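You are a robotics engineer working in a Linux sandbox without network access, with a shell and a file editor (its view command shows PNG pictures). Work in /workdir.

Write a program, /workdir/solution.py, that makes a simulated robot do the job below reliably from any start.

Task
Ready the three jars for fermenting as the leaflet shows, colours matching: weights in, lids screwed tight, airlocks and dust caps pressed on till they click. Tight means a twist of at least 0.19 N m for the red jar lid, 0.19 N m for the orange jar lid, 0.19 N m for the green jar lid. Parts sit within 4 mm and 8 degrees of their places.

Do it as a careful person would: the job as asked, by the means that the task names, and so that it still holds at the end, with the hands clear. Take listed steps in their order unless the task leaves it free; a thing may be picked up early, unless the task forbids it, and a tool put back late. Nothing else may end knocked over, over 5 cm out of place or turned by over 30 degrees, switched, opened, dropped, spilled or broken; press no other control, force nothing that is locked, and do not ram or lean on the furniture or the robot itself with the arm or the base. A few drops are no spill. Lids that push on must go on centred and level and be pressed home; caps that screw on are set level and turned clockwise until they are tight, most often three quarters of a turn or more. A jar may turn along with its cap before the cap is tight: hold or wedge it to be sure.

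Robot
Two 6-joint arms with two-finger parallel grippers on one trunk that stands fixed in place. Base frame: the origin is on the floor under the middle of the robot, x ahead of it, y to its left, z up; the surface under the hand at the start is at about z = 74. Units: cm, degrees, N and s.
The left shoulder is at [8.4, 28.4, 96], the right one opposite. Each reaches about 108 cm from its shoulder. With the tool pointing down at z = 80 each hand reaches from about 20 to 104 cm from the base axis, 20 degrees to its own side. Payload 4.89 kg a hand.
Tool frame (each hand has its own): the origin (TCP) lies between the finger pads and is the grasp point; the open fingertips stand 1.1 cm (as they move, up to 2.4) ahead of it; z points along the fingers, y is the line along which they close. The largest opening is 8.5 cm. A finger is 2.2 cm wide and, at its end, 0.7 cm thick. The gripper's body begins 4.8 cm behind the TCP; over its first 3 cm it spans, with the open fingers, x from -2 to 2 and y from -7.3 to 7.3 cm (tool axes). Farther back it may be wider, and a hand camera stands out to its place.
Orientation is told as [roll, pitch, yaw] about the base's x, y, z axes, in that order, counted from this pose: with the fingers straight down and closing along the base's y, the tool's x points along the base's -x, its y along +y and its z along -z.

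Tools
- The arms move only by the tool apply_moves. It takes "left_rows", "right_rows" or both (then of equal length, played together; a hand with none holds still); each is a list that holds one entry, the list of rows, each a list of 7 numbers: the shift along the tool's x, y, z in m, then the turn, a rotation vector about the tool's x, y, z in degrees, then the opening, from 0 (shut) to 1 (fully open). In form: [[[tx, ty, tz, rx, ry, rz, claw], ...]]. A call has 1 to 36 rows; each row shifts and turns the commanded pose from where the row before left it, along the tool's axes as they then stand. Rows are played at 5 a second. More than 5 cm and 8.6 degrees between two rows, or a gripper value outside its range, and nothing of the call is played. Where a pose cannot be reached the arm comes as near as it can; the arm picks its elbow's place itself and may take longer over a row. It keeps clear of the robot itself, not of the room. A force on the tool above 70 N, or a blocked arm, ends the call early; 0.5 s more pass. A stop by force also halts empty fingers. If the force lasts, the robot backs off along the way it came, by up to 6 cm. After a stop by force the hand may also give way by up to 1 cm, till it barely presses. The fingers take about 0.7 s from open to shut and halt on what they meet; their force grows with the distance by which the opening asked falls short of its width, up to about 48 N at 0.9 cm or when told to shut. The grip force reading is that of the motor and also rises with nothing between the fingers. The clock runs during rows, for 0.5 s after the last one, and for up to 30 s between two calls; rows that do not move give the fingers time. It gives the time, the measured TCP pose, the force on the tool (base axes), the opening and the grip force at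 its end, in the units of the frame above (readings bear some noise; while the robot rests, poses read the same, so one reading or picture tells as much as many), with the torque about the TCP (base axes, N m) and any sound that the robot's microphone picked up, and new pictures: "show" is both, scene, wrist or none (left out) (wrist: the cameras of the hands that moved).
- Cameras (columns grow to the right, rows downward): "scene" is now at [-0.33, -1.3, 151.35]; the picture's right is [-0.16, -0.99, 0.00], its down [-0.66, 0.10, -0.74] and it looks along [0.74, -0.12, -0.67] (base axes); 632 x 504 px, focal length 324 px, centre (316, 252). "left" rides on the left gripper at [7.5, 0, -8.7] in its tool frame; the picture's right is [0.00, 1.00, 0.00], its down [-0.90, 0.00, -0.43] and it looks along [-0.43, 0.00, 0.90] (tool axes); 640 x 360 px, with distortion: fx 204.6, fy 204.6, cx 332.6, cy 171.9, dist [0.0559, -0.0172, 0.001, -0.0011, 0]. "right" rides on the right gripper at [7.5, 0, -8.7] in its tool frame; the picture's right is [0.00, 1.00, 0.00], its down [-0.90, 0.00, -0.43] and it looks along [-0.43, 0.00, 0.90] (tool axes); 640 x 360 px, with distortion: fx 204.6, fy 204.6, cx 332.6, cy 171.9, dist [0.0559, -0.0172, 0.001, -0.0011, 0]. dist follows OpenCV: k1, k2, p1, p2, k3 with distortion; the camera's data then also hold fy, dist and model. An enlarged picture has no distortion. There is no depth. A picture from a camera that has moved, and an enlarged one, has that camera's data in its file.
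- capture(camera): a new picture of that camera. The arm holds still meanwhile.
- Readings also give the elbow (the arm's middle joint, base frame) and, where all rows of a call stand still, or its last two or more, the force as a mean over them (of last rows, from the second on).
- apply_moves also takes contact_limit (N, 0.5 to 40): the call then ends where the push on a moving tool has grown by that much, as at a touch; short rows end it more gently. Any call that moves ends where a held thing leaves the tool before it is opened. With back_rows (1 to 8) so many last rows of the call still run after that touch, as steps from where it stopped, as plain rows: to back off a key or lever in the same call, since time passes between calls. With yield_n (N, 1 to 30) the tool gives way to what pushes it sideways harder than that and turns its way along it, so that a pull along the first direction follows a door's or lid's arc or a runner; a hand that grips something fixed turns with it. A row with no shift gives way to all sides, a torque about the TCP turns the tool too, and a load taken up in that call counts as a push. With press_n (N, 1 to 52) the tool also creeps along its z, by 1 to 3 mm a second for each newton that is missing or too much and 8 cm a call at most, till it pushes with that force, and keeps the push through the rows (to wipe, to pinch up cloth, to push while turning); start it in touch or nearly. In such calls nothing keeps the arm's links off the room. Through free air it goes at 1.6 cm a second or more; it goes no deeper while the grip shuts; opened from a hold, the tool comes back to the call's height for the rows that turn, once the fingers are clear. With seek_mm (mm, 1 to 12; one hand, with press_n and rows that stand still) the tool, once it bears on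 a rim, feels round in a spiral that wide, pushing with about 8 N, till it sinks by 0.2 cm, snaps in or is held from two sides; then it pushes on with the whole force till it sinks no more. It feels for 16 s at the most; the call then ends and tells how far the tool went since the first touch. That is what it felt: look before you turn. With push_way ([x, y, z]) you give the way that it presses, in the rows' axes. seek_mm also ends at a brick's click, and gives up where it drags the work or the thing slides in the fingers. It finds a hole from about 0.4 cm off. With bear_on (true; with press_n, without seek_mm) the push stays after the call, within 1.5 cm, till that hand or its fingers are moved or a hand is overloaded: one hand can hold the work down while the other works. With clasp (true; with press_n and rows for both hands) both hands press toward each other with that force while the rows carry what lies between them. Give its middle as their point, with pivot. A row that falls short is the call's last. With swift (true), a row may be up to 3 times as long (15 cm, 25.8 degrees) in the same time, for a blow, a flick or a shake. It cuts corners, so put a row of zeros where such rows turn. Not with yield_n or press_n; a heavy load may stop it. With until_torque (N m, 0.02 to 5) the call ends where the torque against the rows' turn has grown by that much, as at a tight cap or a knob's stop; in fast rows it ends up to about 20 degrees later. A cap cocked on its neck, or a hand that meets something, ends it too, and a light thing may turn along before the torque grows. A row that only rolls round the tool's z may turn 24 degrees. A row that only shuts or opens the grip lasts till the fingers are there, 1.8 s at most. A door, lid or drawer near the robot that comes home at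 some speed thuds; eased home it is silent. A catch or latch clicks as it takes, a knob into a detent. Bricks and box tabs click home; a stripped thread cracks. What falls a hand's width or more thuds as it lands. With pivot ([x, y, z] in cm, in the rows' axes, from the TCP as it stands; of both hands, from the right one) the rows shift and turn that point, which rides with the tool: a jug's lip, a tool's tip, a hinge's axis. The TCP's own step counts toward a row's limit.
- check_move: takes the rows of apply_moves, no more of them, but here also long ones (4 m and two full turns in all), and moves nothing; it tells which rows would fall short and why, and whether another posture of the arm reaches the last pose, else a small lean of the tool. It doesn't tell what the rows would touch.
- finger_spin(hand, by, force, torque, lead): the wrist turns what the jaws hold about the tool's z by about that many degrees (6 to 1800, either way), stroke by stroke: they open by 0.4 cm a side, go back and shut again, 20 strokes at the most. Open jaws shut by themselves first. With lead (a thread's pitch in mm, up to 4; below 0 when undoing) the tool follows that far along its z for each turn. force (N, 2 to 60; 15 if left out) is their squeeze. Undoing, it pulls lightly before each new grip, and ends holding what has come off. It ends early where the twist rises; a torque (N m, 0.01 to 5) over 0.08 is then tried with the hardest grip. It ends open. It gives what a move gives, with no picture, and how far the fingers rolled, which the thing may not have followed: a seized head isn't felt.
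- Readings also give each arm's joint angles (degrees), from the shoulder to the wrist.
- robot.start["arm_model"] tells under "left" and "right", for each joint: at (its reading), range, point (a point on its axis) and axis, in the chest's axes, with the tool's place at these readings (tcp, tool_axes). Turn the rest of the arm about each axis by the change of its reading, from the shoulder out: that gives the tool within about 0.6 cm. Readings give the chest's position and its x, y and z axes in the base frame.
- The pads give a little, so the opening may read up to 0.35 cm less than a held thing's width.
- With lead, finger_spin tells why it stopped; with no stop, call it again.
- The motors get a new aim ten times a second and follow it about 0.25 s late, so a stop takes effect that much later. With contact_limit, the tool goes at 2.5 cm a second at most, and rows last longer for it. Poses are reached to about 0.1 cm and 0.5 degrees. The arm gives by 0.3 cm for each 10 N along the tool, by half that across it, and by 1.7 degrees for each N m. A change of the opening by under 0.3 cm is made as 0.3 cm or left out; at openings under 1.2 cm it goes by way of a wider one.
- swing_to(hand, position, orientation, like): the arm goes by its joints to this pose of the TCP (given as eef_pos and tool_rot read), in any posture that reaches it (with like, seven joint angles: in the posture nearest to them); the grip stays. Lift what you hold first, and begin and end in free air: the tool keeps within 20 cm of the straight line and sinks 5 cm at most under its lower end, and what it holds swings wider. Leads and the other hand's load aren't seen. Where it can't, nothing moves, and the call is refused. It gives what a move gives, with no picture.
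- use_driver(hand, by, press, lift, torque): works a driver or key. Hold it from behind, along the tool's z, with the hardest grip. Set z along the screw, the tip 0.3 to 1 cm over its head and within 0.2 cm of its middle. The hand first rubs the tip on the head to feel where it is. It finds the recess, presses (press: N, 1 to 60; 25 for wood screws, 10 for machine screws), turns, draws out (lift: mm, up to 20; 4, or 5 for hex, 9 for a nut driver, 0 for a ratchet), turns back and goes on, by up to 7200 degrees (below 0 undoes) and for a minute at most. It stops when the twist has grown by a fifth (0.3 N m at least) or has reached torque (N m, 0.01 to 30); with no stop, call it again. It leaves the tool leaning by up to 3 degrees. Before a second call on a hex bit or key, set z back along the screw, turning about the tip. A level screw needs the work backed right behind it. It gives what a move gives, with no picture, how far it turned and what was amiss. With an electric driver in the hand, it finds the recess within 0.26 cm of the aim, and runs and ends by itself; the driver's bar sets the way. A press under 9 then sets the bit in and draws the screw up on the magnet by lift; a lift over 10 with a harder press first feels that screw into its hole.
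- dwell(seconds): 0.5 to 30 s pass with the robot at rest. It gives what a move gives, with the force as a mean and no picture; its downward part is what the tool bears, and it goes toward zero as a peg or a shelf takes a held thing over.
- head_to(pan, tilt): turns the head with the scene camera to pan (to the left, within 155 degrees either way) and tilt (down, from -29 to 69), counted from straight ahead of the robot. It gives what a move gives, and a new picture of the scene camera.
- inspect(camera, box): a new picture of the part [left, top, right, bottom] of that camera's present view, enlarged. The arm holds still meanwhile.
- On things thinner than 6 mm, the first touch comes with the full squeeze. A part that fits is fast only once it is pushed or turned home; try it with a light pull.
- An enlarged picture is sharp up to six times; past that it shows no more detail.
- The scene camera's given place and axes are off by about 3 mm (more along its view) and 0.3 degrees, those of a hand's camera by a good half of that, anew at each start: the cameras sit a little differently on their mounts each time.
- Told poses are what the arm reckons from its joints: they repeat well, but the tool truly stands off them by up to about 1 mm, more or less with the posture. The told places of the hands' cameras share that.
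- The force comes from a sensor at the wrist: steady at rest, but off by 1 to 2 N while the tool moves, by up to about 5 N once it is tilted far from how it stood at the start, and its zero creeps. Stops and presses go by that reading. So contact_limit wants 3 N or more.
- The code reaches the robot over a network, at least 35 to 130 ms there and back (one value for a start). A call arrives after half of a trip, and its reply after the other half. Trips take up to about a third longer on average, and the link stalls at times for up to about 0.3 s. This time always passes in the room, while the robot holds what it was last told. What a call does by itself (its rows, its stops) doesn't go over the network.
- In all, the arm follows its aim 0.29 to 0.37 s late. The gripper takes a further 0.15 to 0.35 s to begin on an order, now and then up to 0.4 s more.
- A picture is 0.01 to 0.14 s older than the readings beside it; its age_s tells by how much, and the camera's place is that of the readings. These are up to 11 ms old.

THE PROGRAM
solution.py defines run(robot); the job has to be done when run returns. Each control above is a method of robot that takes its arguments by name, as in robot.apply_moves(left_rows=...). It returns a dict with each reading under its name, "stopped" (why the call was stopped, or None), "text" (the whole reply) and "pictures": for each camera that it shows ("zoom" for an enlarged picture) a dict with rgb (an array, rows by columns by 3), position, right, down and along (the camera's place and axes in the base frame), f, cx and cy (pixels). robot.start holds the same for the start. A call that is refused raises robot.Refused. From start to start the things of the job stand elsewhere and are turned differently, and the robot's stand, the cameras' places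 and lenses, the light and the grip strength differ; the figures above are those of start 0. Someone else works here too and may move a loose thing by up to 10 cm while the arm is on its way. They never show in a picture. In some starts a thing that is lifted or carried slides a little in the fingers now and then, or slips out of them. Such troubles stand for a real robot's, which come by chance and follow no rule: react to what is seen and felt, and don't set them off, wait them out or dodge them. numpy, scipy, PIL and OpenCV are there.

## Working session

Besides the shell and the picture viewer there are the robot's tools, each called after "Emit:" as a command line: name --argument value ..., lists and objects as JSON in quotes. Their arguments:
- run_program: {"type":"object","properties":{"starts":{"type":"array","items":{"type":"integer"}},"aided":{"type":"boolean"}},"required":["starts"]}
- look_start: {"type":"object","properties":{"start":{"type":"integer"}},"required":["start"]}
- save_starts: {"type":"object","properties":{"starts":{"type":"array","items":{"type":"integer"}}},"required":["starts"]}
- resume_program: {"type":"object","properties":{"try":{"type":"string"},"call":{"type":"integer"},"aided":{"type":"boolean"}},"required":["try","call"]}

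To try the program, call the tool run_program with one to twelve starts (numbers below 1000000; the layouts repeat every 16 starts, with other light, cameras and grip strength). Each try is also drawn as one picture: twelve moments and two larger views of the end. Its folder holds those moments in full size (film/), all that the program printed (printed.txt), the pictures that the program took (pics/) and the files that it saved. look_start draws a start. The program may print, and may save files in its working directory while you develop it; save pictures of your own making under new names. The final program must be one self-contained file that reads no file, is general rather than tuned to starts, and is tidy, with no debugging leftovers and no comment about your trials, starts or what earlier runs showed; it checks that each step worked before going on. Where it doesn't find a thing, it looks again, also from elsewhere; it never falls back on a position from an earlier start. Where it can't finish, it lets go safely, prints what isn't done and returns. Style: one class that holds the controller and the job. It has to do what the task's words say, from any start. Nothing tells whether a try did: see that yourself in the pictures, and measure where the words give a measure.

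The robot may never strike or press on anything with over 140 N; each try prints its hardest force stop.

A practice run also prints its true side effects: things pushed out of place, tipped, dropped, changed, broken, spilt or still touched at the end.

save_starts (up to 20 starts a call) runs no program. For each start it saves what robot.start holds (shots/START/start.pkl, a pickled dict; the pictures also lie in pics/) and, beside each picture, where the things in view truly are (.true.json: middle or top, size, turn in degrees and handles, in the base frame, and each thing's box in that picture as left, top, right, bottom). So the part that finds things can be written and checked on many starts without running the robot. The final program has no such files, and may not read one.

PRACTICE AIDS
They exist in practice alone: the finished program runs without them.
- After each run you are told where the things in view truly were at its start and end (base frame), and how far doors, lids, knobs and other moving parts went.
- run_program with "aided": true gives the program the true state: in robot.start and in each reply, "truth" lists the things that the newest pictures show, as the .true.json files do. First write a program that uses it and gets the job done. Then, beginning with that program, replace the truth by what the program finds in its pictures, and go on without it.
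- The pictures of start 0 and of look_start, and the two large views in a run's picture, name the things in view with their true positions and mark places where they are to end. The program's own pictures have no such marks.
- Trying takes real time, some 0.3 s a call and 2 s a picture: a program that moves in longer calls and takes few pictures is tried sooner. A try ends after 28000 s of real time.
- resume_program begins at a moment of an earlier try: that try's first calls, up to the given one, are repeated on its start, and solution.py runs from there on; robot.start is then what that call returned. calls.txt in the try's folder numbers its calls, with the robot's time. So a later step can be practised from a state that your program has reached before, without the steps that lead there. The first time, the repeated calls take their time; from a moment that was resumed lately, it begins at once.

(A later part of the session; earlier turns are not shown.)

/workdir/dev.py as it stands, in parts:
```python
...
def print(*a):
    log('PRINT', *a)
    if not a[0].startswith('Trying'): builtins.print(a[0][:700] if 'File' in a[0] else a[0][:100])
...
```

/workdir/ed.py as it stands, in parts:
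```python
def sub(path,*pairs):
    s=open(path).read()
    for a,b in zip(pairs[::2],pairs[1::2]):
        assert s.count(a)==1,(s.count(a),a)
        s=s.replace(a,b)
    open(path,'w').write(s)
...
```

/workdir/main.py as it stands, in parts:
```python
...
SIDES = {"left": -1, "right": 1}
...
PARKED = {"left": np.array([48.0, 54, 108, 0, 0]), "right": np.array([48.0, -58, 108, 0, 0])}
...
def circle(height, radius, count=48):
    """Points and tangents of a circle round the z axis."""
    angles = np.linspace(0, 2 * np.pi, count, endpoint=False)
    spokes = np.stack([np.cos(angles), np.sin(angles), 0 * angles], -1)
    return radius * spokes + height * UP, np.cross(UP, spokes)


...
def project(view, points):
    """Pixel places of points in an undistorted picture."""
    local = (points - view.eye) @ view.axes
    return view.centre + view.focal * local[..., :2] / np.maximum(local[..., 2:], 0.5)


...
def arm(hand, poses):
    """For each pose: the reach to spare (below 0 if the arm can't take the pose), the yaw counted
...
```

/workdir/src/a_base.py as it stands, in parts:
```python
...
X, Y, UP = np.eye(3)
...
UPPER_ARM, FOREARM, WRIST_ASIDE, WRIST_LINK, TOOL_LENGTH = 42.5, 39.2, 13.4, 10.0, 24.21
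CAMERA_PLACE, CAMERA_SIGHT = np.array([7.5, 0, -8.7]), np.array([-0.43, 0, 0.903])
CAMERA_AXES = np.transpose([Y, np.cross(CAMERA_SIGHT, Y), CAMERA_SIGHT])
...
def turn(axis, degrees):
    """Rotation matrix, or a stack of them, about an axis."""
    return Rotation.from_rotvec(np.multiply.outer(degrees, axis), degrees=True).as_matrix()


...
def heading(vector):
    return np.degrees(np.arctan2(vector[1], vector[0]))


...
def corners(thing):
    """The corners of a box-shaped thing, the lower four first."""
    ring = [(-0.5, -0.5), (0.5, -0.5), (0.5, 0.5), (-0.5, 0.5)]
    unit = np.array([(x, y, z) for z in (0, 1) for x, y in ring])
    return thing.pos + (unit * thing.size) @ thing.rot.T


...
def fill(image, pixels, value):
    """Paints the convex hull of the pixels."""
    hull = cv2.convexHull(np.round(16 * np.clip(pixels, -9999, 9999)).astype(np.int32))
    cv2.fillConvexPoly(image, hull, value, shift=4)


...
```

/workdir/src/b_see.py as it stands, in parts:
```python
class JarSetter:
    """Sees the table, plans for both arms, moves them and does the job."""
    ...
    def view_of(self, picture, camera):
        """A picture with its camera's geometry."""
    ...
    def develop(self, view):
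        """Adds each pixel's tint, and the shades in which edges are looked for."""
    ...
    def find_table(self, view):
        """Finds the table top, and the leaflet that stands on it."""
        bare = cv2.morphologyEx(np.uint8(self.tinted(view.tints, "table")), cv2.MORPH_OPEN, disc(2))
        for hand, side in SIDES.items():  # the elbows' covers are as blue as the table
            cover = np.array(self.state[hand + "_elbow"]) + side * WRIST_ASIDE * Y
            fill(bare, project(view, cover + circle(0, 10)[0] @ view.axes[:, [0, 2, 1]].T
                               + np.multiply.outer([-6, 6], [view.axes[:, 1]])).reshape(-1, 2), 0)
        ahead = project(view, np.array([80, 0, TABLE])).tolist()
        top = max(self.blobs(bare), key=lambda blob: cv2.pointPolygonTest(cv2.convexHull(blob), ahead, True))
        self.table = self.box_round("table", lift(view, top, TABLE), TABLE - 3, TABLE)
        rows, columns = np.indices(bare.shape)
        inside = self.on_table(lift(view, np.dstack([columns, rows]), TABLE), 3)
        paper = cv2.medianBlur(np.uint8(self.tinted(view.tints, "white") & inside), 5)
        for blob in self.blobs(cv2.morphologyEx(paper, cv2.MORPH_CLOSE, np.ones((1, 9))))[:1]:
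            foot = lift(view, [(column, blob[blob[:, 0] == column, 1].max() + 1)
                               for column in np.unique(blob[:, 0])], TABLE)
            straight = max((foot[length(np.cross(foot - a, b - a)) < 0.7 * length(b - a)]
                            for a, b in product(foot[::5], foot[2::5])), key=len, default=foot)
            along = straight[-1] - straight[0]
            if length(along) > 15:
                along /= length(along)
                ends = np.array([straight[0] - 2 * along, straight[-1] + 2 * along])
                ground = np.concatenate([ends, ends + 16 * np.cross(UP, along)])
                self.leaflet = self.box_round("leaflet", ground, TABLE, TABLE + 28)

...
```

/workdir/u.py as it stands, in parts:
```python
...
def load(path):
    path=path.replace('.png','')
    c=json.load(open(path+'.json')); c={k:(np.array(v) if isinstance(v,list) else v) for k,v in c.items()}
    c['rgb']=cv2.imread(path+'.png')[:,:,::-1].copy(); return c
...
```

```bash
cd /workdir && cat src/e_job.py
```

```text
    # ---------------------------------------------------------------- keeping track of the table

    def missing(self):
        return [part for part in self.parts
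                if part.pos is None and not (self.load and self.load.part is part)]

    def scan(self, view):
        """Looks in a picture for every part whose place isn't known."""
        for part in self.missing():
            if not self.search(view, part) and view.camera in SIDES:
                any(self.find_seated(view, part, colour) for colour in self.open_seats(part))

    def look_down(self, target, facing=None):
        """Brings a hand's camera over a point and takes a wide picture round it."""
        hand, pose = self.viewpoint(target, facing)
        self.travel(hand, pose, 8.5)
        return self.look(hand, target[None], 15)

    def survey(self):
        """Checks with the scene camera where the loose things are."""
        for hand in SIDES:
            self.park(hand)
        view = self.panorama()
        for thing in (self.holder, self.rack):
            if thing.pos is None or self.share_of(view, thing, "table") > 0.15:
                self.search(view, thing)
        for part in self.loose():
            if self.share_of(view, part, "table") > 0.3 and not self.refind(view, part):
                part.last_seen, part.pos = part.pos, None
        self.scan(view)
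        return view

    def hunt(self, everywhere):
        """Looks with the hand cameras for the missing parts: where they were last, behind the tall
        things, and if need be all over the table."""
        places = [part.last_seen for part in self.missing() if part.last_seen is not None]
        places += [lift(self.scene, project(self.scene, middle(thing)), TABLE)
                   for thing in self.things() if thing.kind in ("jar", "holder", "rack")]
        if everywhere:
            places += list(self.chance.permutation(self.table_spots(7)))
        visited = []
        for place in places:
            place = np.append(place[:2], TABLE)
            if self.missing() and all(length(place - other) > 11 for other in visited):
                visited.append(place)
                with suppress(RuntimeError):
                    self.scan(self.look_down(place))

    def look_over(self, part):
        """Sees from close by how a part has come to rest."""
        view = self.look_down(middle(part))
        part.last_seen, part.pos = part.pos, None
        self.scan(view)

    def recover(self):
        """Finds the parts again that have gone missing."""
        tumbled = [part for part in self.missing() if part.tumbled]
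        self.survey()
        for part in tumbled:
            if part.pos is not None:
                self.look_over(part)
        self.hunt(everywhere=False)

    def get_bearings(self):
        """Finds the table, the holder with its labels, and the parts."""
        for hand in SIDES:
            if self.width(hand) < 8.4:
                self.grip(hand, 8.5)
            self.calibrate(hand)
            self.glide(hand, PARKED[hand], 4)
        for pan, tilt in ((-5, 40), (20, 45), (-30, 45)):
            picture = self.robot.head_to(pan=pan, tilt=tilt)["pictures"]["scene"]
            self.scene = self.develop(self.view_of(picture, "scene"))
            self.find_table(self.scene)
            view = self.survey()
            if self.holder.pos is not None:
                break
        else:
            raise RuntimeError("the jar holder isn't to be seen")
        votes, coarse = self.label_votes(view), self.holder.pos
        across = self.holder.rot[:, 1] * -np.sign(self.holder.rot[0, 1])
        for facing in (None, across, -across):
            view = self.look_down(self.holder.pos, facing)
            if self.refind(view, self.holder) or self.search(view, self.holder):
                votes += self.label_votes(view)
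                if abs(votes) > 0.25:
                    break
        if votes < 0:
            self.holder.rot = turn(UP, 180) @ self.holder.rot
        if length(self.holder.pos - coarse) < 2.5:
            self.camera_error["scene"] = self.holder.pos - coarse
            for thing in self.things(self.holder) + [self.table]:
                thing.pos = thing.pos + self.camera_error["scene"]
        self.scan(view)
        self.hunt(everywhere=False)

    def watch(self, hand, part, margin):
        """Finds a loose part with a hand's camera, again and again till it lies still."""
        for _ in range(12):
            before = middle(part)
            view = self.look(hand, surface(part), margin)
            if not self.refind(view, part):
                view = self.look(hand, surface(part), 16)
                if not self.search(view, part):
                    part.last_seen, part.pos = part.pos, None
                    raise RuntimeError(f"the {part.name} is no longer where it was")
            if length(middle(part) - before) < (0.5 if lean_of(part) % 180 else 1.5):
                break
            self.robot.dwell(seconds=1.5)
        return view

    # ---------------------------------------------------------------- taking up and putting down

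    def take(self, part, grasp):
        """Takes a part up, looking at it from above and again between the open fingers."""
        hand, rise, lean = grasp.hand, self.hover_rise(part), lean_of(part)
        planned, axis = grasp.pose, heading(part.rot[:, 2])

        def aim():
            swing = wrap(heading(part.rot[:, 2]) - axis) if lean % 180 else 0
            pose = self.grasp_poses(part, [planned[3] + swing], [planned[4]], grasp.endwise)[0]
            column = np.array([moved(pose, height * UP) for height in (0, rise / 2, rise - 1)])
            if (lean_of(part) != lean or abs(swing) > 15 or length(pose[:2] - self.frame(hand)[0][:2]) > 1.8
                    or clearance(hand, column, grasp.opening, None, self.things(part)).min() < 0.1):
                raise RuntimeError(f"the {part.name} doesn't lie as the grasp was planned")
            return pose

        self.travel(hand, moved(planned, rise * UP), grasp.opening)
        view = self.watch(hand, part, 4)
        for other in self.things(part, self.leaflet):
            if getattr(other, "stack", None) is None and distance(other, middle(part)) < 6:
                if self.in_sight(view, other, outline(other, view.eye)[0]).mean() > 0.4:
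                    self.refind(view, other)
        self.glide(hand, moved(aim(), (rise - 1) * UP))
        try:
            if self.glide(hand, aim(), 0.45, contact_limit=5) and length((aim() - self.pose(hand))[:3]) > 0.3:
                raise RuntimeError(f"the fingers met something beside the {part.name}")
            self.watch(hand, part, 1.5)
            pose, (pos, rot) = aim(), self.frame(hand)
            if length(pose[:2] - pos[:2]) > 0.08:
                self.glide(hand, pose, 0.45, contact_limit=5)
            self.grip(hand, 0)
            if abs(self.width(hand) - grasp.width) > 0.45:
                self.grip(hand, grasp.opening)
                raise RuntimeError(f"the fingers didn't shut on the {part.name} as they should")
            self.load = copy_of(self.gripped(part, *self.frame(hand)), hand=hand, part=part,
                                width=self.width(hand), pinch=grip_on(part)[0])
            part.pos, part.tumbled = None, False
        finally:
            self.rise(hand, rise)

    def check_load(self, view):
        """Sees how the held part sits in the fingers; tells whether it has slid."""
        held, (pos, rot) = self.held(), self.frame(self.load.hand)
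        pinch = held.pos + held.pinch * held.rot[:, 2]
        fitted, support = self.fit(view, held, rot.T * [[0.07], [0.04], [0.07]], pivot=pinch)
        for spread, swing in ((0.3, 4), (0.6, 12)):
            other, merit = self.fit(view, held, rot.T * [[spread], [0.04], [spread]], [swing * rot[:, 1]], pinch)
            if merit > support + 0.1:
                fitted, support = other, merit
        if support > 0.5:
            self.load = in_tool(fitted, pos, rot)
        return length(surface(self.held()) - surface(held)).max() > 0.4

    def let_go(self, slack, rise):
        """Opens the fingers, by more if they haven't come off the part, and lifts the hand."""
        hand, width, self.load = self.load.hand, self.load.width, None
        for more in (0, 0.1, 0.13, 0.16, 0.5):
            self.grip(hand, width + slack + more)
            if self.width(hand) > width + slack / 2:
                break
        self.rise(hand, rise)

    def put_aside(self, colour):
        """Puts the held part down at a free place, from where it can go on to its jar."""
        hand, part = self.load.hand, self.load.part
        for _ in range(4):
            _, way = self.stopover(part, colour, [(hand, self.load)], self.held().pos)
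            if not way:
                raise RuntimeError(f"there is no room to put the {part.name} down")
            _, lean = setting_down(self.load)
            put = in_base(self.load, way.pose[:3], frames(way.pose))
            self.travel(hand, way.look)
            if not self.check_load(self.look(hand, surface(self.held()))):
                break
        self.glide(hand, moved(way.pose, 0.8 * UP), 0.5, contact_limit=4)
        landed = self.glide(hand, moved(way.pose, -UP), 0.12, contact_limit=3)
        if not landed or self.frame(hand)[0][2] > way.pose[2] + 0.7 + 0.2 * part.mishaps:
            part.mishaps += 1
            self.kept_clear.append(put)
            self.rise(hand, 3)
            raise RuntimeError(f"the {part.name} didn't land on the bare table")
        self.place(part, resting(part, middle(self.held()), heading(put.rot[:, 2]), lean))
        self.let_go(1.2, self.hover_rise(part))
        if lean and part.kind != "airlock":
            part.tumbled = True
            self.look_over(part)

    # ---------------------------------------------------------------- mounting

    def find_seat(self, view, colour):
        """Refines the place of what the next part goes into or onto."""
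        below = [self.holder] + [part for part in self.stacks[colour] if part.kind != "weight"]
        fitted, support = self.fit_resting(view, below[-1], 0.25)
        if support > 0.55:
            self.place(below[-1], fitted)
        return support > 0.55

    def line_up(self, colour):
        """Brings the held part over its seat and sees both; gives the tool's yaw there, or None if
        the part can't be mounted as it is held."""
        hand, kind = self.load.hand, self.load.kind
        for attempt in range(4):
            ways = self.mountings(hand, self.load, colour)
            if not ways:
                return None
            seat = self.seated(kind, colour)
            self.travel(hand, ways[0].look)
            view = self.look(hand, surface(self.held(), seat), 3 if kind == "jar" else 1.8)
            slid = self.check_load(view)
            if not self.find_seat(view, colour):
                view = self.look(hand, surface(self.holder), 8)
                if not self.refind(view, self.holder):
                    self.search(view, self.holder)
            elif not slid:
                return ways[0].pose[3]
        raise RuntimeError(f"the seat of the {self.load.name} isn't to be seen clearly")

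    def insert(self, colour, yaw, asides):
        """Lowers the held part into its seat, trying a little aside if it lands on the rim."""
        hand, shape = self.load.hand, SHAPES[self.load.kind]
        seat = self.seated(self.load.kind, colour).pos
        pose = np.array([0, 0, 0, yaw, attitude(self.load)])
        pose = moved(pose, seat - frames(pose) @ self.load.pos)
        for aside in asides:
            self.glide(hand, moved(pose, aside + (shape.entry + 0.7) * UP), 1)
            error = (seat + aside - self.held().pos) * (1, 1, 0)
            down = np.arange(0, shape.entry + 1.3, 0.2)[:, None] * UP
            self.follow(hand, moved(self.pose(hand), error - down), contact_limit=3.5)
            if self.load.kind == "airlock":
                self.press(hand, 12, 4)
            if self.held().pos[2] < seat[2] + min(shape.entry - 0.42, 0.8):
                return True
            self.rise(hand, 1.2)
        self.rise(hand, 1.5)
        return False

    def press_home(self, hand, forces):
        """Presses down ever harder till it clicks, unless the fingers slide."""
        start = self.frame(hand)[0][2]
        for force in forces:
            if not self.clicked and self.frame(hand)[0][2] > start - 0.5:
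                self.press(hand, force, 4)
        self.press(hand, 3, 3)

    def mount(self, colour):
        """Mounts the held part on the jar of a colour; tells whether it can be, as it is held."""
        hand, part, seat = self.load.hand, self.load.part, self.seated(self.load.kind, colour)
        self.clicked = False
        for asides in ([0 * X], [0 * X, *circle(0, 0.17, 4)[0]], circle(0, 0.3, 6)[0]):
            yaw = self.line_up(colour)
            if yaw is None:
                return False
            if self.insert(colour, yaw, asides):
                break
        else:
            raise RuntimeError(f"the {part.name} doesn't go into its seat")
        if part.kind in ("airlock", "cap"):
            self.press_home(hand, (17, 22, 27))
            part.fast = self.clicked
        slack = 0.24 if part.kind == "weight" else 1.4  # wider fingers would jam in the jar's mouth
        self.let_go(slack, self.hover_rise(seat))
        self.confirm(hand, part, colour)
        return True

    def confirm(self, hand, part, colour):
        """Makes sure by a look that a part sits on its jar."""
        if part.stack:
            self.stacks[colour].pop()
        seat = self.seated(part.kind, colour)
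        part.pos, part.stack, part.last_seen = None, None, seat.pos
        if not self.find_seated(self.look(hand, surface(seat)), part, colour):
            part.tumbled = True
            raise RuntimeError(f"the {part.name} doesn't sit in its place")

    def screw_down(self, hand, lid):
        """Screws a lid tight, wedging its jar in the pocket by pressing on it."""
        wide = self.opening[hand]
        for stroke in range(5):
            self.roll(hand, self.roll_room(hand) - 334, 23)
            self.glide(hand, self.grasp_poses(lid, [self.pose(hand)[3]], [0])[0], 0.45, contact_limit=5)
            idle = self.state[hand + "_moment"][2]
            self.grip(hand, 0)
            holds = abs(self.width(hand) - grip_on(lid)[1]) < 0.25
            if holds and (self.roll(hand, 295, 16, press_n=12, until_torque=0.12) or stroke > 1):
                lid.fast = all(self.roll(hand, min(self.roll_room(hand), angle), 2, press_n=21 + 2 * stroke,
                                         until_torque=TIGHT + max(idle - self.state[hand + "_moment"][2], 0))
                               for angle in (36, 16))
            self.grip(hand, wide)
            if lid.fast or not holds:
                break

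    def fasten(self, part):
        """Screws a mounted lid tight, or presses on an airlock's or cap's top till it clicks."""
        way, shape = self.fastening(part), SHAPES[part.kind]
        if part.kind == "lid":
            self.travel(way.hand, way.look, grip_on(part)[1] + 1.4)
            self.screw_down(way.hand, part)
        else:
            self.travel(way.hand, way.look, 1.4 * shape.radius)
            self.clicked = False
            if self.glide(way.hand, moved(way.pose, -0.6 * UP), 0.25, contact_limit=4):
                self.press_home(way.hand, (30, 40, 52, 52))
            part.fast = self.clicked
        self.rise(way.hand, 3.5)
        self.confirm(way.hand, part, part.stack)
        if not part.fast:
            raise RuntimeError(f"the {part.name} isn't fast yet")

    # ---------------------------------------------------------------- the job

    def shift(self, part):
        """Moves a loose part to a free place, or else a neighbour that keeps the hands from it."""
        queue = [part]
        for thing in queue:
            grasp = self.choose_grasp(thing, self.jar_for(thing), aside=True)
            if grasp:
                thing.mishaps += 1
                self.take(thing, grasp)
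                return self.put_aside(self.jar_for(thing))
            queue += [other for other in self.blockers(thing) if all(other is not q for q in queue)]
        raise RuntimeError(f"no hand can get at the {part.name}")

    def fetch_holder(self):
        """One step toward having the holder where an upright hand reaches all its pockets."""
        goal, blockers = self.holder_goal()
        self.kept_clear = [goal]
        if blockers:
            return self.shift(blockers[0])
        hand, poses = self.holder_carry(goal)
        if hand is None:
            return self.shift(min(self.loose(), key=lambda part: part.mishaps + distance(self.holder, part.pos)))
        self.travel(hand, moved(poses[0], 4.5 * UP), WEB + 2)
        before = self.holder.pos
        view = self.look(hand, surface(self.holder))
        if not self.refind(view, self.holder) or length(self.holder.pos - before) > 0.6:
            self.search(view, self.holder)
            raise RuntimeError("the holder has moved")
        poses = moved(poses, self.holder.pos - before)
        if not self.glide(hand, poses[0], 0.45, contact_limit=5):
            self.grip(hand, 0)
            if abs(self.width(hand) - WEB) < 0.6:
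                self.rise(hand, 0.6)
                self.glide(hand, moved(poses[1], 0.6 * UP), 0.5, contact_limit=8)
                self.glide(hand, moved(self.pose(hand), -UP), 0.12, contact_limit=4)
                self.place(self.holder, goal)
            self.grip(hand, WEB + 1.2)
        self.rise(hand, 4.5)
        view = self.look(hand, surface(self.holder))
        return self.refind(view, self.holder) or self.search(view, self.holder)

    def holder_in_reach(self):
        return all(self.stretch(self.seated("jar", colour).pos) < 89.4 for colour in COLOURS)

    def advance(self, kind):
        """One step toward having a part of this kind on every jar."""
        for part in self.parts:
            if part.stack and not part.fast:
                return self.fasten(part)
        options = [(grasp.cost + 3 * part.mishaps, part, colour, grasp)
                   for part in self.loose() if part.kind == kind for colour in self.open_seats(part)
                   for grasp in [self.choose_grasp(part, colour, aside=False) or Record(cost=np.inf)]]
        if not options:
            for part in self.missing():
                part.tumbled = True
            self.recover()
            self.hunt(everywhere=True)
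            raise RuntimeError(f"a {kind} was missing")
        cost, part, colour, grasp = min(options, key=lambda option: option[0])
        if np.isinf(cost):
            self.look_over(part)
            return part.pos is not None and self.shift(part)
        seat, fixed = self.seated(kind, colour), self.things(*self.loose())
        for other in self.loose() if grasp.direct and kind != "weight" else []:
            if other is not part and length((other.pos - seat.pos)[:2]) < 32:
                now, then = ([way.cost for way in self.grasps(other, obstacles)[:1]] or [99]
                             for obstacles in (fixed, fixed + [seat]))
                if then[0] > now[0] + 5:
                    return self.shift(other)
        part.mishaps += 1
        self.take(part, grasp)
        part.mishaps -= 1
        if not (grasp.direct and self.mount(colour)):
            self.put_aside(colour)

    def persist(self, step, finished):
        """Repeats a step till its aim is reached, sorting out what goes wrong on the way."""
        mishaps, missing = 0, len(self.missing())
        for _ in range(40):
            if finished():
                return
            try:
                if self.load:
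                    self.put_aside(self.jar_for(self.load))
                if len(self.missing()) > missing:
                    self.recover()
                missing = len(self.missing())
                if not finished():
                    step()
            except (RuntimeError, self.robot.Refused) as mishap:
                print(f"Trying again: {mishap}.")
                mishaps += 1
                if mishaps > 12:
                    raise
        raise RuntimeError("the work makes no headway")

    def undone(self, *kinds):
        return [part.name for part in self.parts if part.kind in kinds and not (part.stack and part.fast)]

    def withdraw(self):
        """Sets down what is still held and takes both hands away."""
        if self.load:
            with suppress(RuntimeError, self.robot.Refused):
                self.put_aside(self.jar_for(self.load))
        if self.load:
            with suppress(RuntimeError, self.robot.Refused):
                hand, drop = self.load.hand, self.held().pos[2] - TABLE + 1
                self.glide(hand, moved(self.pose(hand), -drop * UP), 0.4, contact_limit=4)
                self.let_go(1.2, 6)
        for hand in SIDES:
            with suppress(RuntimeError, self.robot.Refused):
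                self.park(hand)

    def run(self):
        try:
            self.get_bearings()
            self.persist(self.fetch_holder, self.holder_in_reach)
            for kind in STAGES:
                self.kept_clear = []
                self.persist(lambda: self.advance(kind), lambda: not self.undone(kind))
        except (RuntimeError, self.robot.Refused) as trouble:
            print(f"Giving up: {trouble}. Not done: {', '.join(self.undone(*STAGES))}.")
        self.withdraw()


def run(robot):
    JarSetter(robot).run()
```

```bash
cd /workdir && cat dev.py t9.py ed.py lg.sh build.sh e9.py
```

```text
# ======================= development only =======================
import pickle, time, traceback, copy, builtins
np.set_printoptions(precision=2, suppress=True, linewidth=200)
_log = []
def log(*a): _log.append(' '.join(map(str, a)))
def print(*a):
    log('PRINT', *a)
    if not a[0].startswith('Trying'): builtins.print(a[0][:700] if 'File' in a[0] else a[0][:100])
def tname(t):
    if t.kind == 'weight': return 'pickling weight'
    if t.kind == 'holder': return 'jar holder'
    if t.kind == 'jar': return {'red': 'radish', 'orange': 'carrot', 'green': 'bean'}[t.colour] + ' jar'
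    return t.colour + {'lid': ' jar lid', 'cap': ' dust cap', 'airlock': ' airlock'}.get(t.kind, '?')
class Proxy:
    def __init__(s, r): s.r = r; s.start = r.start; s.Refused = r.Refused; s.n = 0; s.truth = []; s.zooms = 0; s.last = None
    def __getattr__(s, k):
        def f(**kw):
            s.n += 1; r = getattr(s.r, k)(**kw); s.last = r
            if k == 'inspect': s.zooms += 1
            t = r.get('truth')
            if t and r.get('pictures'): s.truth = t['things'] if isinstance(t, dict) else t
            return r
        return f
class Dev(JarSetter):
    fits = []; marks = {}
    def err(s, t):
        c = [x for x in s.robot.truth if x['name'] == tname(t)]
        if not c: return ''
        x = min(c, key=lambda x: length(x['centre'] - middle(t)))
        return f"err {middle(t) - x['centre']} tilt {np.degrees(np.arccos(np.clip(t.rot[2,2],-1,1))):.1f}/{x['tilt']}"
    def snapshot(s): return pickle.dumps({k: v for k, v in vars(s).items() if k not in ('robot', 'scene', 'state')} | dict(state={k: v for k, v in s.state.items() if k.startswith(('left', 'right'))}))
    def play(s, hand, rows, **o):
        r = super().play(hand, rows, **o); d = s.state
        extra = [l[:90] for l in d['text'].split('\n') if not l.startswith(('left_', 'right_', 'chest', 'head pan', 'time_s')) and 'joints allow' not in l and 'stops so far' not in l]
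        import sys
        f = sys._getframe(1)
        while f.f_code.co_name in ('follow',): f = f.f_back
        log(f"  #{s.robot.n} t{d['time_s']} {f.f_code.co_name} {hand[0]} n{len(rows)}", s.pose(hand), 'F', d[hand + '_ft_force'], 'M', d[hand + '_moment'], 'w', d[hand + '_width'], d[hand + '_grip_force'], {k: v for k, v in o.items() if k != 'push_way'} or '', ' / '.join(extra).replace('the force on the tool changed by as much as was asked','TOUCH'))
        return r
    def fit(s, view, thing, shifts, turns=(), pivot=None):
        f, q = super().fit(view, thing, shifts, turns, pivot)
        import sys
        fr = sys._getframe(1)
        while fr.f_code.co_name in ('fit_resting', '<genexpr>'): fr = fr.f_back
        if view.camera != 'scene':
            s.fits.append(dict(by=fr.f_code.co_name, zoom=s.robot.zooms - 1, view={k: v for k, v in vars(view).items() if k not in ('rgb', 'tints', 'shades')}, args=pickle.dumps((thing, shifts, turns, pivot)), out=pickle.dumps(f), q=q, me=s.snapshot(), truth=s.robot.truth, n=s.robot.n))
            log(f"  fit{len(s.fits)-1} z{s.robot.zooms-1} {fr.f_code.co_name} {thing.name} q{q:.2f} d{middle(f) - middle(thing)}", s.err(f), ('prior ' + s.err(thing)) if pivot is not None else '')
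        return f, q
    def take(s, p, g):
        log(f"TAKE {p.name} {middle(p)} {g.hand} {g.pose} open {g.opening:.1f} cost {g.cost:.1f} direct {g.direct}"); return super().take(p, g)
    def advance(s, kind):
        s.marks[s.robot.n] = s.snapshot(), pickle.dumps({k: v for k, v in vars(s.scene).items() if k not in ('rgb', 'tints', 'shades')}); log('ADVANCE', kind, 'call', s.robot.n); return super().advance(kind)
    def mount(s, c):
        log('MOUNT', s.load.name, c); return super().mount(c)
    def put_aside(s, *a):
        log('ASIDE', s.load.name); return super().put_aside(*a)
    def label_votes(s, v):
        r = super().label_votes(v); log('votes', r); return r
    def get_bearings(s):
        super().get_bearings(); log('cam', s.camera_error, 'missing', [p.name for p in s.missing()])
RESUME = None
def run(robot):
    J = Dev(Proxy(robot)); t = time.time()
    try:
        if RESUME:
            me, scene, start = pickle.loads(RESUME); me = pickle.loads(me); me['state'].update({k: v for k, v in robot.start.items()})
            vars(J).update(me); J.scene = Record(**pickle.loads(scene)); J.get_bearings = lambda: None
            J.robot.start = dict(pictures={c: dict(f=204.6, cx=332.6, cy=171.9, rgb=np.zeros((504, 632, 3) if c == 'scene' else (360, 640, 3), np.uint8)) for c in ('scene', 'left', 'right')})
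            J.snapshot = lambda: b''
        J.run()
    except Exception: print(traceback.format_exc()[-900:])
    finally:
        builtins.print(f"real {time.time() - t:.0f}s cpu {time.process_time():.0f}s mishaps {sum(l.startswith('PRINT') for l in _log)} slips {sum('slipped' in l for l in _log)}", {c: ''.join(p.kind[0] + ('' if p.fast else '!') for p in st) for c, st in J.stacks.items()})
        open('log.txt', 'w').write('\n'.join(_log) + '\n'); pickle.dump((J.fits, J.marks), open('fits.pkl', 'wb'))
"""replay the first survey of a run: python t9.py run..."""
import sys
from fl import *
from u import truth
PAL={'table':(128,95,72),'glass':(160,150,140),'white':(255,255,255),'wood':(90,140,180),'red':(0,0,255),'orange':(0,130,255),'green':(0,200,0),'pale red':(150,150,255),'pale orange':(150,200,255),'pale green':(150,255,150),'black':(0,0,0),'known':(60,60,60)}
def paint(t): return np.uint8([PAL[n] for n in TINTS])[t]
for run in sys.argv[1:]:
    n=int(run.split('start')[1]); P=f'runs/{run}/pics/'
    Z=[load(z) for z in sorted(glob.glob(P+'*zoom.png'))[:12]]; Z=iter([z for z in Z if z['position'][2]>140])
    st=pickle.load(open(f'shots/{n%16}/start.pkl','rb'))
    J=JarSetter(Record(start=st,inspect=lambda **k:dict(pictures=dict(zoom=next(Z))))); J.park=lambda h:0
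    for h in SIDES: B=arm(h,PARKED[h][None])[2][0]; J.state[h+'_elbow']=B[3,:3]+(B[6,:3]-B[3,:3])/.6+.7*SIDES[h]*Y
    J.scene=J.develop(J.view_of(load(sorted(glob.glob(P+'*scene.png'))[1]),'scene')); J.find_table(J.scene); v=J.survey()
    E={p.name:middle(p)-true_of(dict(truth=truth(n)),p)['centre'] for p in J.things(J.rack,J.leaflet) if true_of(dict(truth=truth(n)),p)}
    print(run,'table',J.table.pos,J.table.size,'missing',[p.name for p in J.missing()],'rack',J.rack.pos,'leaf',J.leaflet.pos,'bad',{k:e for k,e in E.items() if length(e-E.get('holder',0))>.7})
    im=v.rgb[:,:,::-1].copy()
    for t in J.things()+[J.table]:
        for p in project(v,outline(t,v.eye)[0]): cv2.circle(im,tuple(np.round(p).astype(int).tolist()),0,(0,255,255))
    cv2.imwrite('v/a.png',np.vstack([im,paint(v.tints),paint(J.unexplained(v,J.parts[0]))]))
def sub(path,*pairs):
    s=open(path).read()
    for a,b in zip(pairs[::2],pairs[1::2]):
        assert s.count(a)==1,(s.count(a),a)
        s=s.replace(a,b)
    open(path,'w').write(s)
def method(path,name,text):
    """replace (or delete) a method"""
    import re
    s=open(path).read()
    m=re.search(r'(    @staticmethod\n)?    def %s\(.*?(?=\n    @|\n    def |\n    # ---|\n\ndef |\Z)'%name,s,re.S); assert m,name
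    s=s[:m.start()]+text.lstrip('\n')+s[m.end()+(not text):]; open(path,'w').write(s)
# lg.sh run 'sed range'
sed -n "$2" runs/$1/log.txt | sed 's/stopped in row/SR/; s/the torque grew by the amount asked.*/TQ/; s/ (right hand)//; s/ (left hand)//; s/TOUCH.*/TOUCH/; s/  */ /g; s/\[ /[/g; s/ \]/]/g; s/, / /g' | sed "s/'//g; s/contact_limit/cl/" | cut -c1-${3:-190}
cat src/a_base.py src/b_see.py src/c_plan.py src/d_move.py src/e_job.py > main.py
if [ "$1" = final ]; then cp main.py solution.py; else cat main.py dev.py $@ > solution.py; fi
python -c "import solution"

class Exp(Dev):
    def shots(s, part, at):
        for n in range(2):
            v = s.look_down(np.append(at[:2], TABLE))
            c = [x for x in s.robot.truth if x['name'] == tname(part)]
            if not c: log('LOST', part.name); return
            x = min(c, key=lambda x: length(x['centre'] - at)); log('TRUE', part.name, x['centre'], x['tilt'], x['yaw'])
            r = resting(part, np.array(x['centre']), x['yaw'], x['tilt']); s.fit_resting(v, r, .3)
            if length((at - x['centre'])[:2]) < 4: break
            at = np.array(x['centre'])
        s.fit_resting(s.look(v.camera, surface(r), 2), r, .3); s.place(part, r)
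    def run(s):
        s.get_bearings()
        for name, tilt, h in (('red cap', 80, 4.5), ('green cap', 45, 2.2), ('red lid', 80, 4.5), ('green lid', 45, 3.1), ('first weight', 80, 4.5), ('orange jar', 20, 5.2)):
            part = next(p for p in s.parts if p.name == name)
            try:
                G = s.grasps(part, s.things(part), lambda hand, t: 0 if t == -45 else None)
                if not G: log('NOGRASP', name); continue
                s.take(part, copy_of(G[0], direct=False)); hand = G[0].hand
                spots = s.table_spots(14); room = np.min([distance(t, spots + UP) for t in s.things()], 0)
                for spot in spots[np.argsort(-room)]:
                    W = s.releases(hand, s.load, spot + h * UP, tilt, 2, 0, s.things()) or s.releases(hand, s.load, spot + (h + 3) * UP, tilt - 8, 2, 0, s.things())
                    if W: break
                s.travel(hand, W[0].look); s.glide(hand, W[0].pose, contact_limit=5); s.let_go(2.5, 7)
                part.tumbled = True; s.shots(part, spot)
            except RuntimeError as e:
                print('X ' + str(e))
                if s.load: s.put_aside('red')
        for h in SIDES: s.park(h)
        v = s.panorama(); pickle.dump(({k: x for k, x in vars(v).items() if k not in ('tints', 'shades')}, s.snapshot()), open('pano.pkl', 'wb'))
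Dev = Exp
```

```bash
cd /workdir && cat fl.py; ls runs/015_start25/pics | head -20; cat > t13.py <<'E'
from fl import *
P='runs/015_start25/pics/'
st=pickle.load(open('shots/9/start.pkl','rb'))
J=JarSetter(Record(start=st))
v=J.develop(J.view_of(load(sorted(glob.glob(P+'*scene.png'))[1]),'scene'))
im=v.rgb[:,:,::-1].copy()
for h in SIDES:
    B=arm(h,PARKED[h][None])[2][0]; print(h,B)
    el=B[3,:3]+(B[6,:3]-B[3,:3])/.6
    for p in [*B[:,:3],el]:
        print(p, project(v,p))
        cv2.circle(im,tuple(np.round(project(v,p)).astype(int).tolist()),4,(0,255,255))
cv2.imwrite('v/a.png',cv2.resize(im,None,fx=1.5,fy=1.5))
E
python t13.py
```

```text
"""helpers to replay logged fits"""
import pickle,glob,numpy as np,cv2
from main import *
from u import load
np.set_printoptions(precision=2,suppress=True,linewidth=200)
def tname(t):
    if t.kind == 'weight': return 'pickling weight'
    if t.kind == 'holder': return 'jar holder'
    if t.kind == 'jar': return {'red': 'radish', 'orange': 'carrot', 'green': 'bean'}[t.colour] + ' jar'
    return t.colour + {'lid': ' jar lid', 'cap': ' dust cap', 'airlock': ' airlock'}.get(t.kind, '?')
def fits(run):
    F,_=pickle.load(open(f'runs/{run}/fits.pkl','rb')); Z=sorted(glob.glob(f'runs/{run}/pics/*_zoom.png'),key=lambda p:int(p.split('/')[-1].split('_')[0]))
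    for f in F: f['file']=Z[f['zoom']]
    return F
_c={}
def restore(f):
    J=JarSetter.__new__(JarSetter); vars(J).update(pickle.loads(f['me']))
    v=Record(**f['view']); 
    if _c.get('f')!=f['file']:
        v.rgb=cv2.imread(f['file'])[:,:,::-1].copy(); J.develop(v); _c.update(f=f['file'],d=(v.rgb,v.tints,v.shades))
    v.rgb,v.tints,v.shades=_c['d']
    return J,v,pickle.loads(f['args']),pickle.loads(f['out'])
def true_of(f,t):
    c=[x for x in f['truth'] if x['name']==tname(t)]
    return min(c,key=lambda x:length(x['centre']-middle(t))) if c else None
def draw(J,v,things,cols=((0,255,255),(255,0,255),(0,255,0))):
    im=cv2.resize(v.rgb[:,:,::-1],None,fx=2,fy=2,interpolation=cv2.INTER_CUBIC)
    for t,c in zip(things,cols):
        P,_=outline(t,v.eye); P=P[J.in_sight(v,t,P)]
        for p in project(v,P): cv2.circle(im,tuple(np.round((p*2+.5)*16).astype(int).tolist()),20,c,-1,cv2.LINE_AA,4)
    return im
000_left.json
000_left.png
000_right.json
000_right.png
000_scene.json
000_scene.png
001_zoom.json
001_zoom.png
003_zoom.json
003_zoom.png
006_scene.json
006_scene.png
007_zoom.json
007_zoom.png
008_zoom.json
008_zoom.png
009_zoom.json
009_zoom.png
012_zoom.json
012_zoom.png
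left [[ 48.    54.   132.21   6.  ]
 [ 39.69  48.44 132.21   6.  ]
 [ 35.96  54.   132.21   6.  ]
 [ 32.23  59.57 132.21   6.  ]
 [ 25.79  55.25 133.35   6.  ]
 [ 19.34  50.94 134.49   6.  ]
 [ 12.9   46.62 135.63   6.  ]]
[ 48.    54.   132.21] [-48.22 172.04]
[ 39.69  48.44 132.21] [-58.37 195.68]
[ 35.96  54.   132.21] [-131.96  211.69]
[ 32.23  59.57 132.21] [-219.88  230.83]
[ 25.79  55.25 133.35] [-273.89  257.38]
[ 19.34  50.94 134.49] [-353.76  296.66]
[ 12.9   46.62 135.63] [-483.92  360.65]
[  0.01  37.99 137.9 ] [-1408.13   815.07]
right [[ 48.   -58.   132.21   6.  ]
 [ 40.14 -51.82 132.21   6.  ]
 [ 36.   -57.08 132.21   6.  ]
 [ 31.85 -62.35 132.21   6.  ]
 [ 25.76 -57.55 133.39   6.  ]
 [ 19.67 -52.76 134.57   6.  ]
 [ 13.58 -47.97 135.75   6.  ]]
[ 48.   -58.   132.21] [594.96 149.54]
[ 40.14 -51.82 132.21] [600.44 168.  ]
[ 36.   -57.08 132.21] [654.62 177.75]
[ 31.85 -62.35 132.21] [716.2  188.84]
[ 25.76 -57.55 133.39] [747.49 204.72]
[ 19.67 -52.76 134.57] [790.89 226.75]
[ 13.58 -47.97 135.75] [855.13 259.35]
[  1.4  -38.38 138.12] [1161.58  414.88]
```

View /workdir/v/a.png

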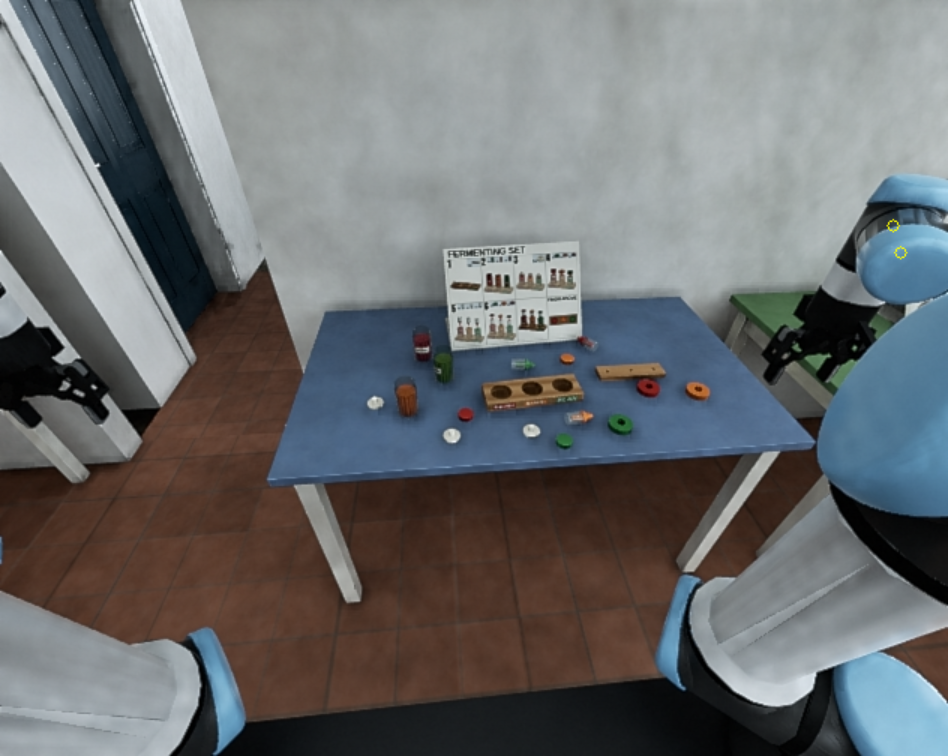

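```bash
cd /workdir && python - <<'E'
from ed import *
sub('src/b_see.py','''            cover = np.array(self.state[hand + "_elbow"]) + side * WRIST_ASIDE * Y
            fill(bare, project(view, cover + circle(0, 10)[0] @ view.axes[:, [0, 2, 1]].T
                               + np.multiply.outer([-6, 6], [view.axes[:, 1]])).reshape(-1, 2), 0)
''','''            elbow = Record(pos=self.state[hand + "_elbow"] - ELBOW / 2 * UP, size=ELBOW,
                           rot=turn(UP, side * self.state[hand + "_joint angles"][0]))
            fill(bare, project(view, corners(elbow)), 0)
''')
sub('src/a_base.py','CAMERA_PLACE, CAMERA_SIGHT =','ELBOW = np.array([13.0, 42.0, 13.0])\nCAMERA_PLACE, CAMERA_SIGHT =')
sub('t9.py',"+.7*SIDES[h]*Y","; J.state[h+'_joint angles']=[SIDES[h]*heading(B[3,:3]-B[6,:3])]")
E
./build.sh; cat >> t13.py <<'E'
for hand,side in SIDES.items():
    B=arm(hand,PARKED[hand][None])[2][0]; el=B[3,:3]+(B[6,:3]-B[3,:3])/.6
    e=Record(pos=el-ELBOW/2*UP,size=ELBOW,rot=turn(UP,heading(B[3,:3]-B[6,:3])))
    m=np.zeros(im.shape[:2],np.uint8); fill(m,project(v,corners(e)),1); im[m>0]//=2
cv2.imwrite('v/a.png',im)
E
python t13.py >/dev/null; cp v/a.png v/b.png; python t9.py 015_start25 $(cd runs; ls -d 014_start*) | cut -c1-250
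```

```text
015_start25 table [ 95.15 -24.99  71.  ] [128.94  72.68   3.  ] missing [] rack [ 89.57 -53.86  74.  ] leaf [115.21 -23.66  74.  ] bad {}
014_start16 table [ 95.05 -15.7   71.  ] [ 72.28 129.26   3.  ] missing [] rack [ 89.8  -44.21  74.  ] leaf [112.7  -22.57  74.  ] bad {}
014_start18 table [ 96.3 -10.4  71. ] [ 73.76 129.65   3.  ] missing [] rack [ 90.62 -39.23  74.  ] leaf [112.03   0.01  74.  ] bad {}
014_start19 table [ 94.96 -20.42  71.  ] [129.38  72.71   3.  ] missing [] rack [ 89.29 -49.13  74.  ] leaf [114.35 -27.56  74.  ] bad {}
014_start20 table [ 95.27 -14.68  71.  ] [129.54  72.79   3.  ] missing [] rack [ 89.69 -43.57  74.  ] leaf [113.54  -7.62  74.  ] bad {}
014_start21 table [ 94.38 -15.67  71.  ] [128.85  72.02   3.  ] missing [] rack [ 89.02 -44.39  74.  ] leaf [114.76 -20.34  74.  ] bad {}
014_start22 table [94.59 -5.48 71.  ] [ 71.97 128.6    3.  ] missing ['red cap'] rack [ 89.36 -33.98  74.  ] leaf [110.67  -0.57  74.  ] bad {}
014_start23 table [96.12 -6.36 71.  ] [ 73.44 130.47   3.  ] missing [] rack [ 90.88 -35.38  74.  ] leaf [113.7  -14.12  74.  ] bad {'red jar': array([-0.21, -0.55,  0.05]), 'green lid': array([ 1.08, -1.36,  0.05]), 'orange airlock': array([ 0.92, -
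014_start24 table [95.73 -5.96 71.  ] [129.41  72.94   3.  ] missing [] rack [ 90.03 -34.39  74.  ] leaf [115.36  -0.91  74.  ] bad {}
014_start25 table [ 95.14 -25.08  71.  ] [129.09  72.74   3.  ] missing [] rack [ 89.55 -53.84  74.  ] leaf [115.26 -23.58  74.  ] bad {}
014_start26 table [95.8  -6.24 71.  ] [ 72.45 128.49   3.  ] missing [] rack [ 90.38 -34.87  74.  ] leaf [114.18  -1.15  74.  ] bad {}
014_start27 table [95.01 -4.28 71.  ] [128.93  72.55   3.  ] missing [] rack [ 91.02 -24.74  74.  ] leaf [114.45   4.3   74.  ] bad {}
014_start28 table [ 94.86 -14.98  71.  ] [128.51  72.43   3.  ] missing ['third weight'] rack [ 89.3  -43.79  74.  ] leaf [114.48  -3.85  74.  ] bad {}
```

View /workdir/v/b.png

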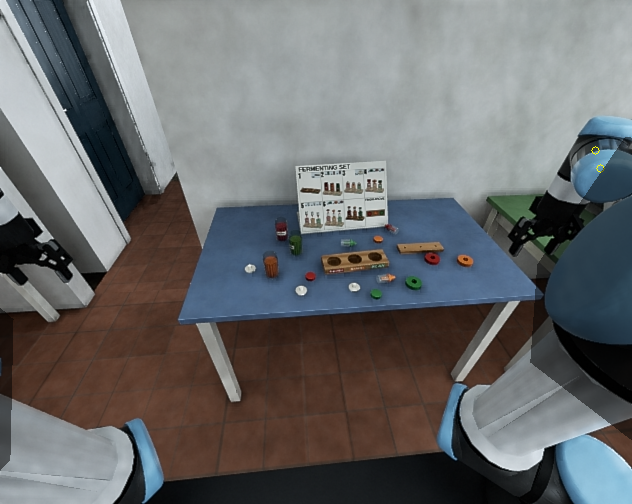

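```bash
cd /workdir; cat sim.py | head -80; (timeout 570 python sim.py -b $(seq 0 15) 2>&1 | grep -v Trying | cut -c1-200)
```

```text
"""offline planning test: python sim.py layouts... (>=16: random layouts)"""
import sys,time,pickle,traceback
from main import *
from u import truth
np.set_printoptions(precision=1,suppress=True,linewidth=200)
import os; TUMBLE=os.environ.get('TUMBLE')
class Refused(Exception): pass
class Fake:
    Refused=Refused
    def __init__(s):
        s.p={h:PARKED[h][:3].copy() for h in SIDES}; s.R={h:DOWNWARD.copy() for h in SIDES}; s.w={h:8.5 for h in SIDES}; s.t=0; s.calls=0; s.floor=0; s.start=s.read()
    def read(s):
        d={'stopped':None,'text':''}
        for h in SIDES: d.update({h+'_eef_pos':s.p[h].copy(),h+'_tool_rot':Rotation.from_matrix(s.R[h]@DOWNWARD).as_euler('xyz',degrees=True),h+'_width':s.w[h]})
        return d
    def apply_moves(s,**k):
        s.calls+=1
        for h in SIDES:
            for r in k.get(h+'_rows',[[]])[0]:
                assert length(np.array(r[:3]))<=.05 and length(np.array(r[3:6]))<=8.6,r
                s.p[h]+=s.R[h]@r[:3]*100; s.R[h]=s.R[h]@turn(np.array(r[3:6]),1); s.w[h]=max(r[6]*8.5,s.floor); s.t+=.2
        s.t+=.6; return s.read()
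def layout(n):
    if n<16:
        T=truth(n); L={}
        h=[t for t in T if 'holder' in t['name']][0]; L['holder']=(h['centre'],h['yaw'])
        L['rack']=([90.3,{0:-43.6,11:-25.4,6:-34.2}.get(n,h['centre'][1]-30.3)],-90); L['leaf']=({0:104.3,2:102.5,6:103,7:103.5}.get(n,107),h['centre'][1]-5)
        ws=iter(('first','second','third'))
        for t in T:
            m=t['name'].replace('radish','red').replace('carrot','orange').replace('bean','green').replace('jar lid','lid').replace('dust ','')
            if 'weight' in m: m=next(ws)+' weight'
            L[m]=(t['centre'],t['yaw'],t['tilt'])
        return L
    g=np.random.default_rng(n); hy=g.uniform(-24,5)
    return dict(holder=([g.uniform(80,92),hy],g.choice([-90+g.uniform(-6,6),g.uniform(-180,180)])),rack=([90.3,hy-30.3],-90),leaf=(g.uniform(106,109),hy-5),g=g)
class Sim(JarSetter):
    def setup(s,n):
        L=layout(n); s.log=[]
        s.table=Record(kind='table',pos=np.array([94,L['holder'][0][1]-6,71.]),rot=np.eye(3),size=np.array([73,129.,3]))
        s.leaflet=Record(kind='leaflet',name='leaflet',pos=np.array([L['leaf'][0]+8,L['leaf'][1],74]),rot=np.eye(3),size=np.array([16,44,28.]))
        for t in(s.holder,s.rack): t.pos=np.array([*L[t.name][0][:2],74.]); t.rot=turn(UP,L[t.name][1])
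        for p in s.parts:
            if p.name in L:
                c,y,t=L[p.name]; r=resting(p,np.array(c),y,90*round(t/90)); r.pos[2]+=.7*(p.kind=='airlock' and t<45)
            else:
                g=L.get('g') or np.random.default_rng(0); hy=s.holder.pos[1]
                lo,hi={'jar':(-5,50),'weight':(-12,45),'lid':(-55,8),'airlock':(-48,0),'cap':(-35,30)}[p.kind]
                while True:
                    r=resting(p,np.array([g.uniform(65,106),hy+g.uniform(lo,hi)]),g.uniform(0,360),90*(p.kind=='airlock'))
                    if s.stretch(r.pos)<104 and min(distance(o,load_balls(r)[:,:3]).min() for o in s.things())>1.3: break
            if TUMBLE and p.kind!='airlock' and p.name.split()[0] in('red','first'):
                g=np.random.default_rng(n); t=resting(p,middle(r),g.uniform(0,360),g.choice(SHAPES[p.kind].leans[1:]))
                if min(distance(o,load_balls(t)[:,:3]).min() for o in s.things())>.5: r=t
            p.pos,p.rot=r.pos,r.rot
    def get_bearings(s): pass
    def look_over(s,p):
        l=np.degrees(np.arccos(p.rot[2,2])); r=resting(p,middle(p),heading(p.rot[:,2]),0 if l<65 else lean_of(p)); p.pos,p.rot=r.pos,r.rot; s.log[-1]+=f'~{l:.0f}'
    def look(s,*a): return Record(eye=np.array([0,0,150.]))
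    def watch(s,*a): return s.look()
    def in_sight(s,*a): return np.zeros(1)
    def refind(s,*a): return True
    def find_seat(s,*a): return True
    def check_load(s,*a): return False
    def fit(s,v,t,*a): return t,1
    def share_of(s,*a): return 1
    def screw_down(s,h,l): l.fast=True
    def glide(s,*a,**k): return super().glide(*a,**k) or sys._getframe(1).f_code.co_name in('fasten','put_aside')
    def press_home(s,h,f): s.clicked=f[-1]>40
    def take(s,p,g):
        s.robot.floor=g.width; s.log.append(f"{p.name[0]}{p.kind[0].upper()}:{g.hand[0]}{g.pose[4]:.0f}{'E'*int(g.endwise)}({g.cost:.0f})"); super().take(p,g)
    def put_aside(s,c):
        p=s.load.part; super().put_aside(c); s.log[-1]+=f'>[{p.pos[0]:.0f},{p.pos[1]:.0f}]'
    def holder_carry(s,g):
        r=super().holder_carry(g); s.robot.floor=WEB; s.log.append(f'HOLDER{r[0]} {length(g.pos-s.holder.pos):.1f}cm {wrap(heading(g.rot[:,0])-heading(s.holder.rot[:,0])):.0f}deg'); return r
if __name__=='__main__':
  brief=sys.argv[1]=='-b'
  for n in map(int,sys.argv[1+brief:]):
    J=Sim(Fake()); J.setup(n); t=time.time()
    try: J.run()
    except Exception: traceback.print_exc()
0 OK cpu5 sim487 ops17 
1 OK cpu9 sim516 ops19 
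2 OK cpu7 sim510 ops18 
3 OK cpu4 sim396 ops15 
4 OK cpu4 sim443 ops16 
5 OK cpu6 sim483 ops18 
6 OK cpu11 sim541 ops20 
7 OK cpu8 sim477 ops16 
8 OK cpu11 sim562 ops20 
9 OK cpu5 sim429 ops16 
10 OK cpu7 sim504 ops17 
11 OK cpu7 sim468 ops16 
12 OK cpu8 sim540 ops19 
13 OK cpu8 sim488 ops17 
14 OK cpu6 sim456 ops18 
15 OK cpu15 sim535 ops18 
```

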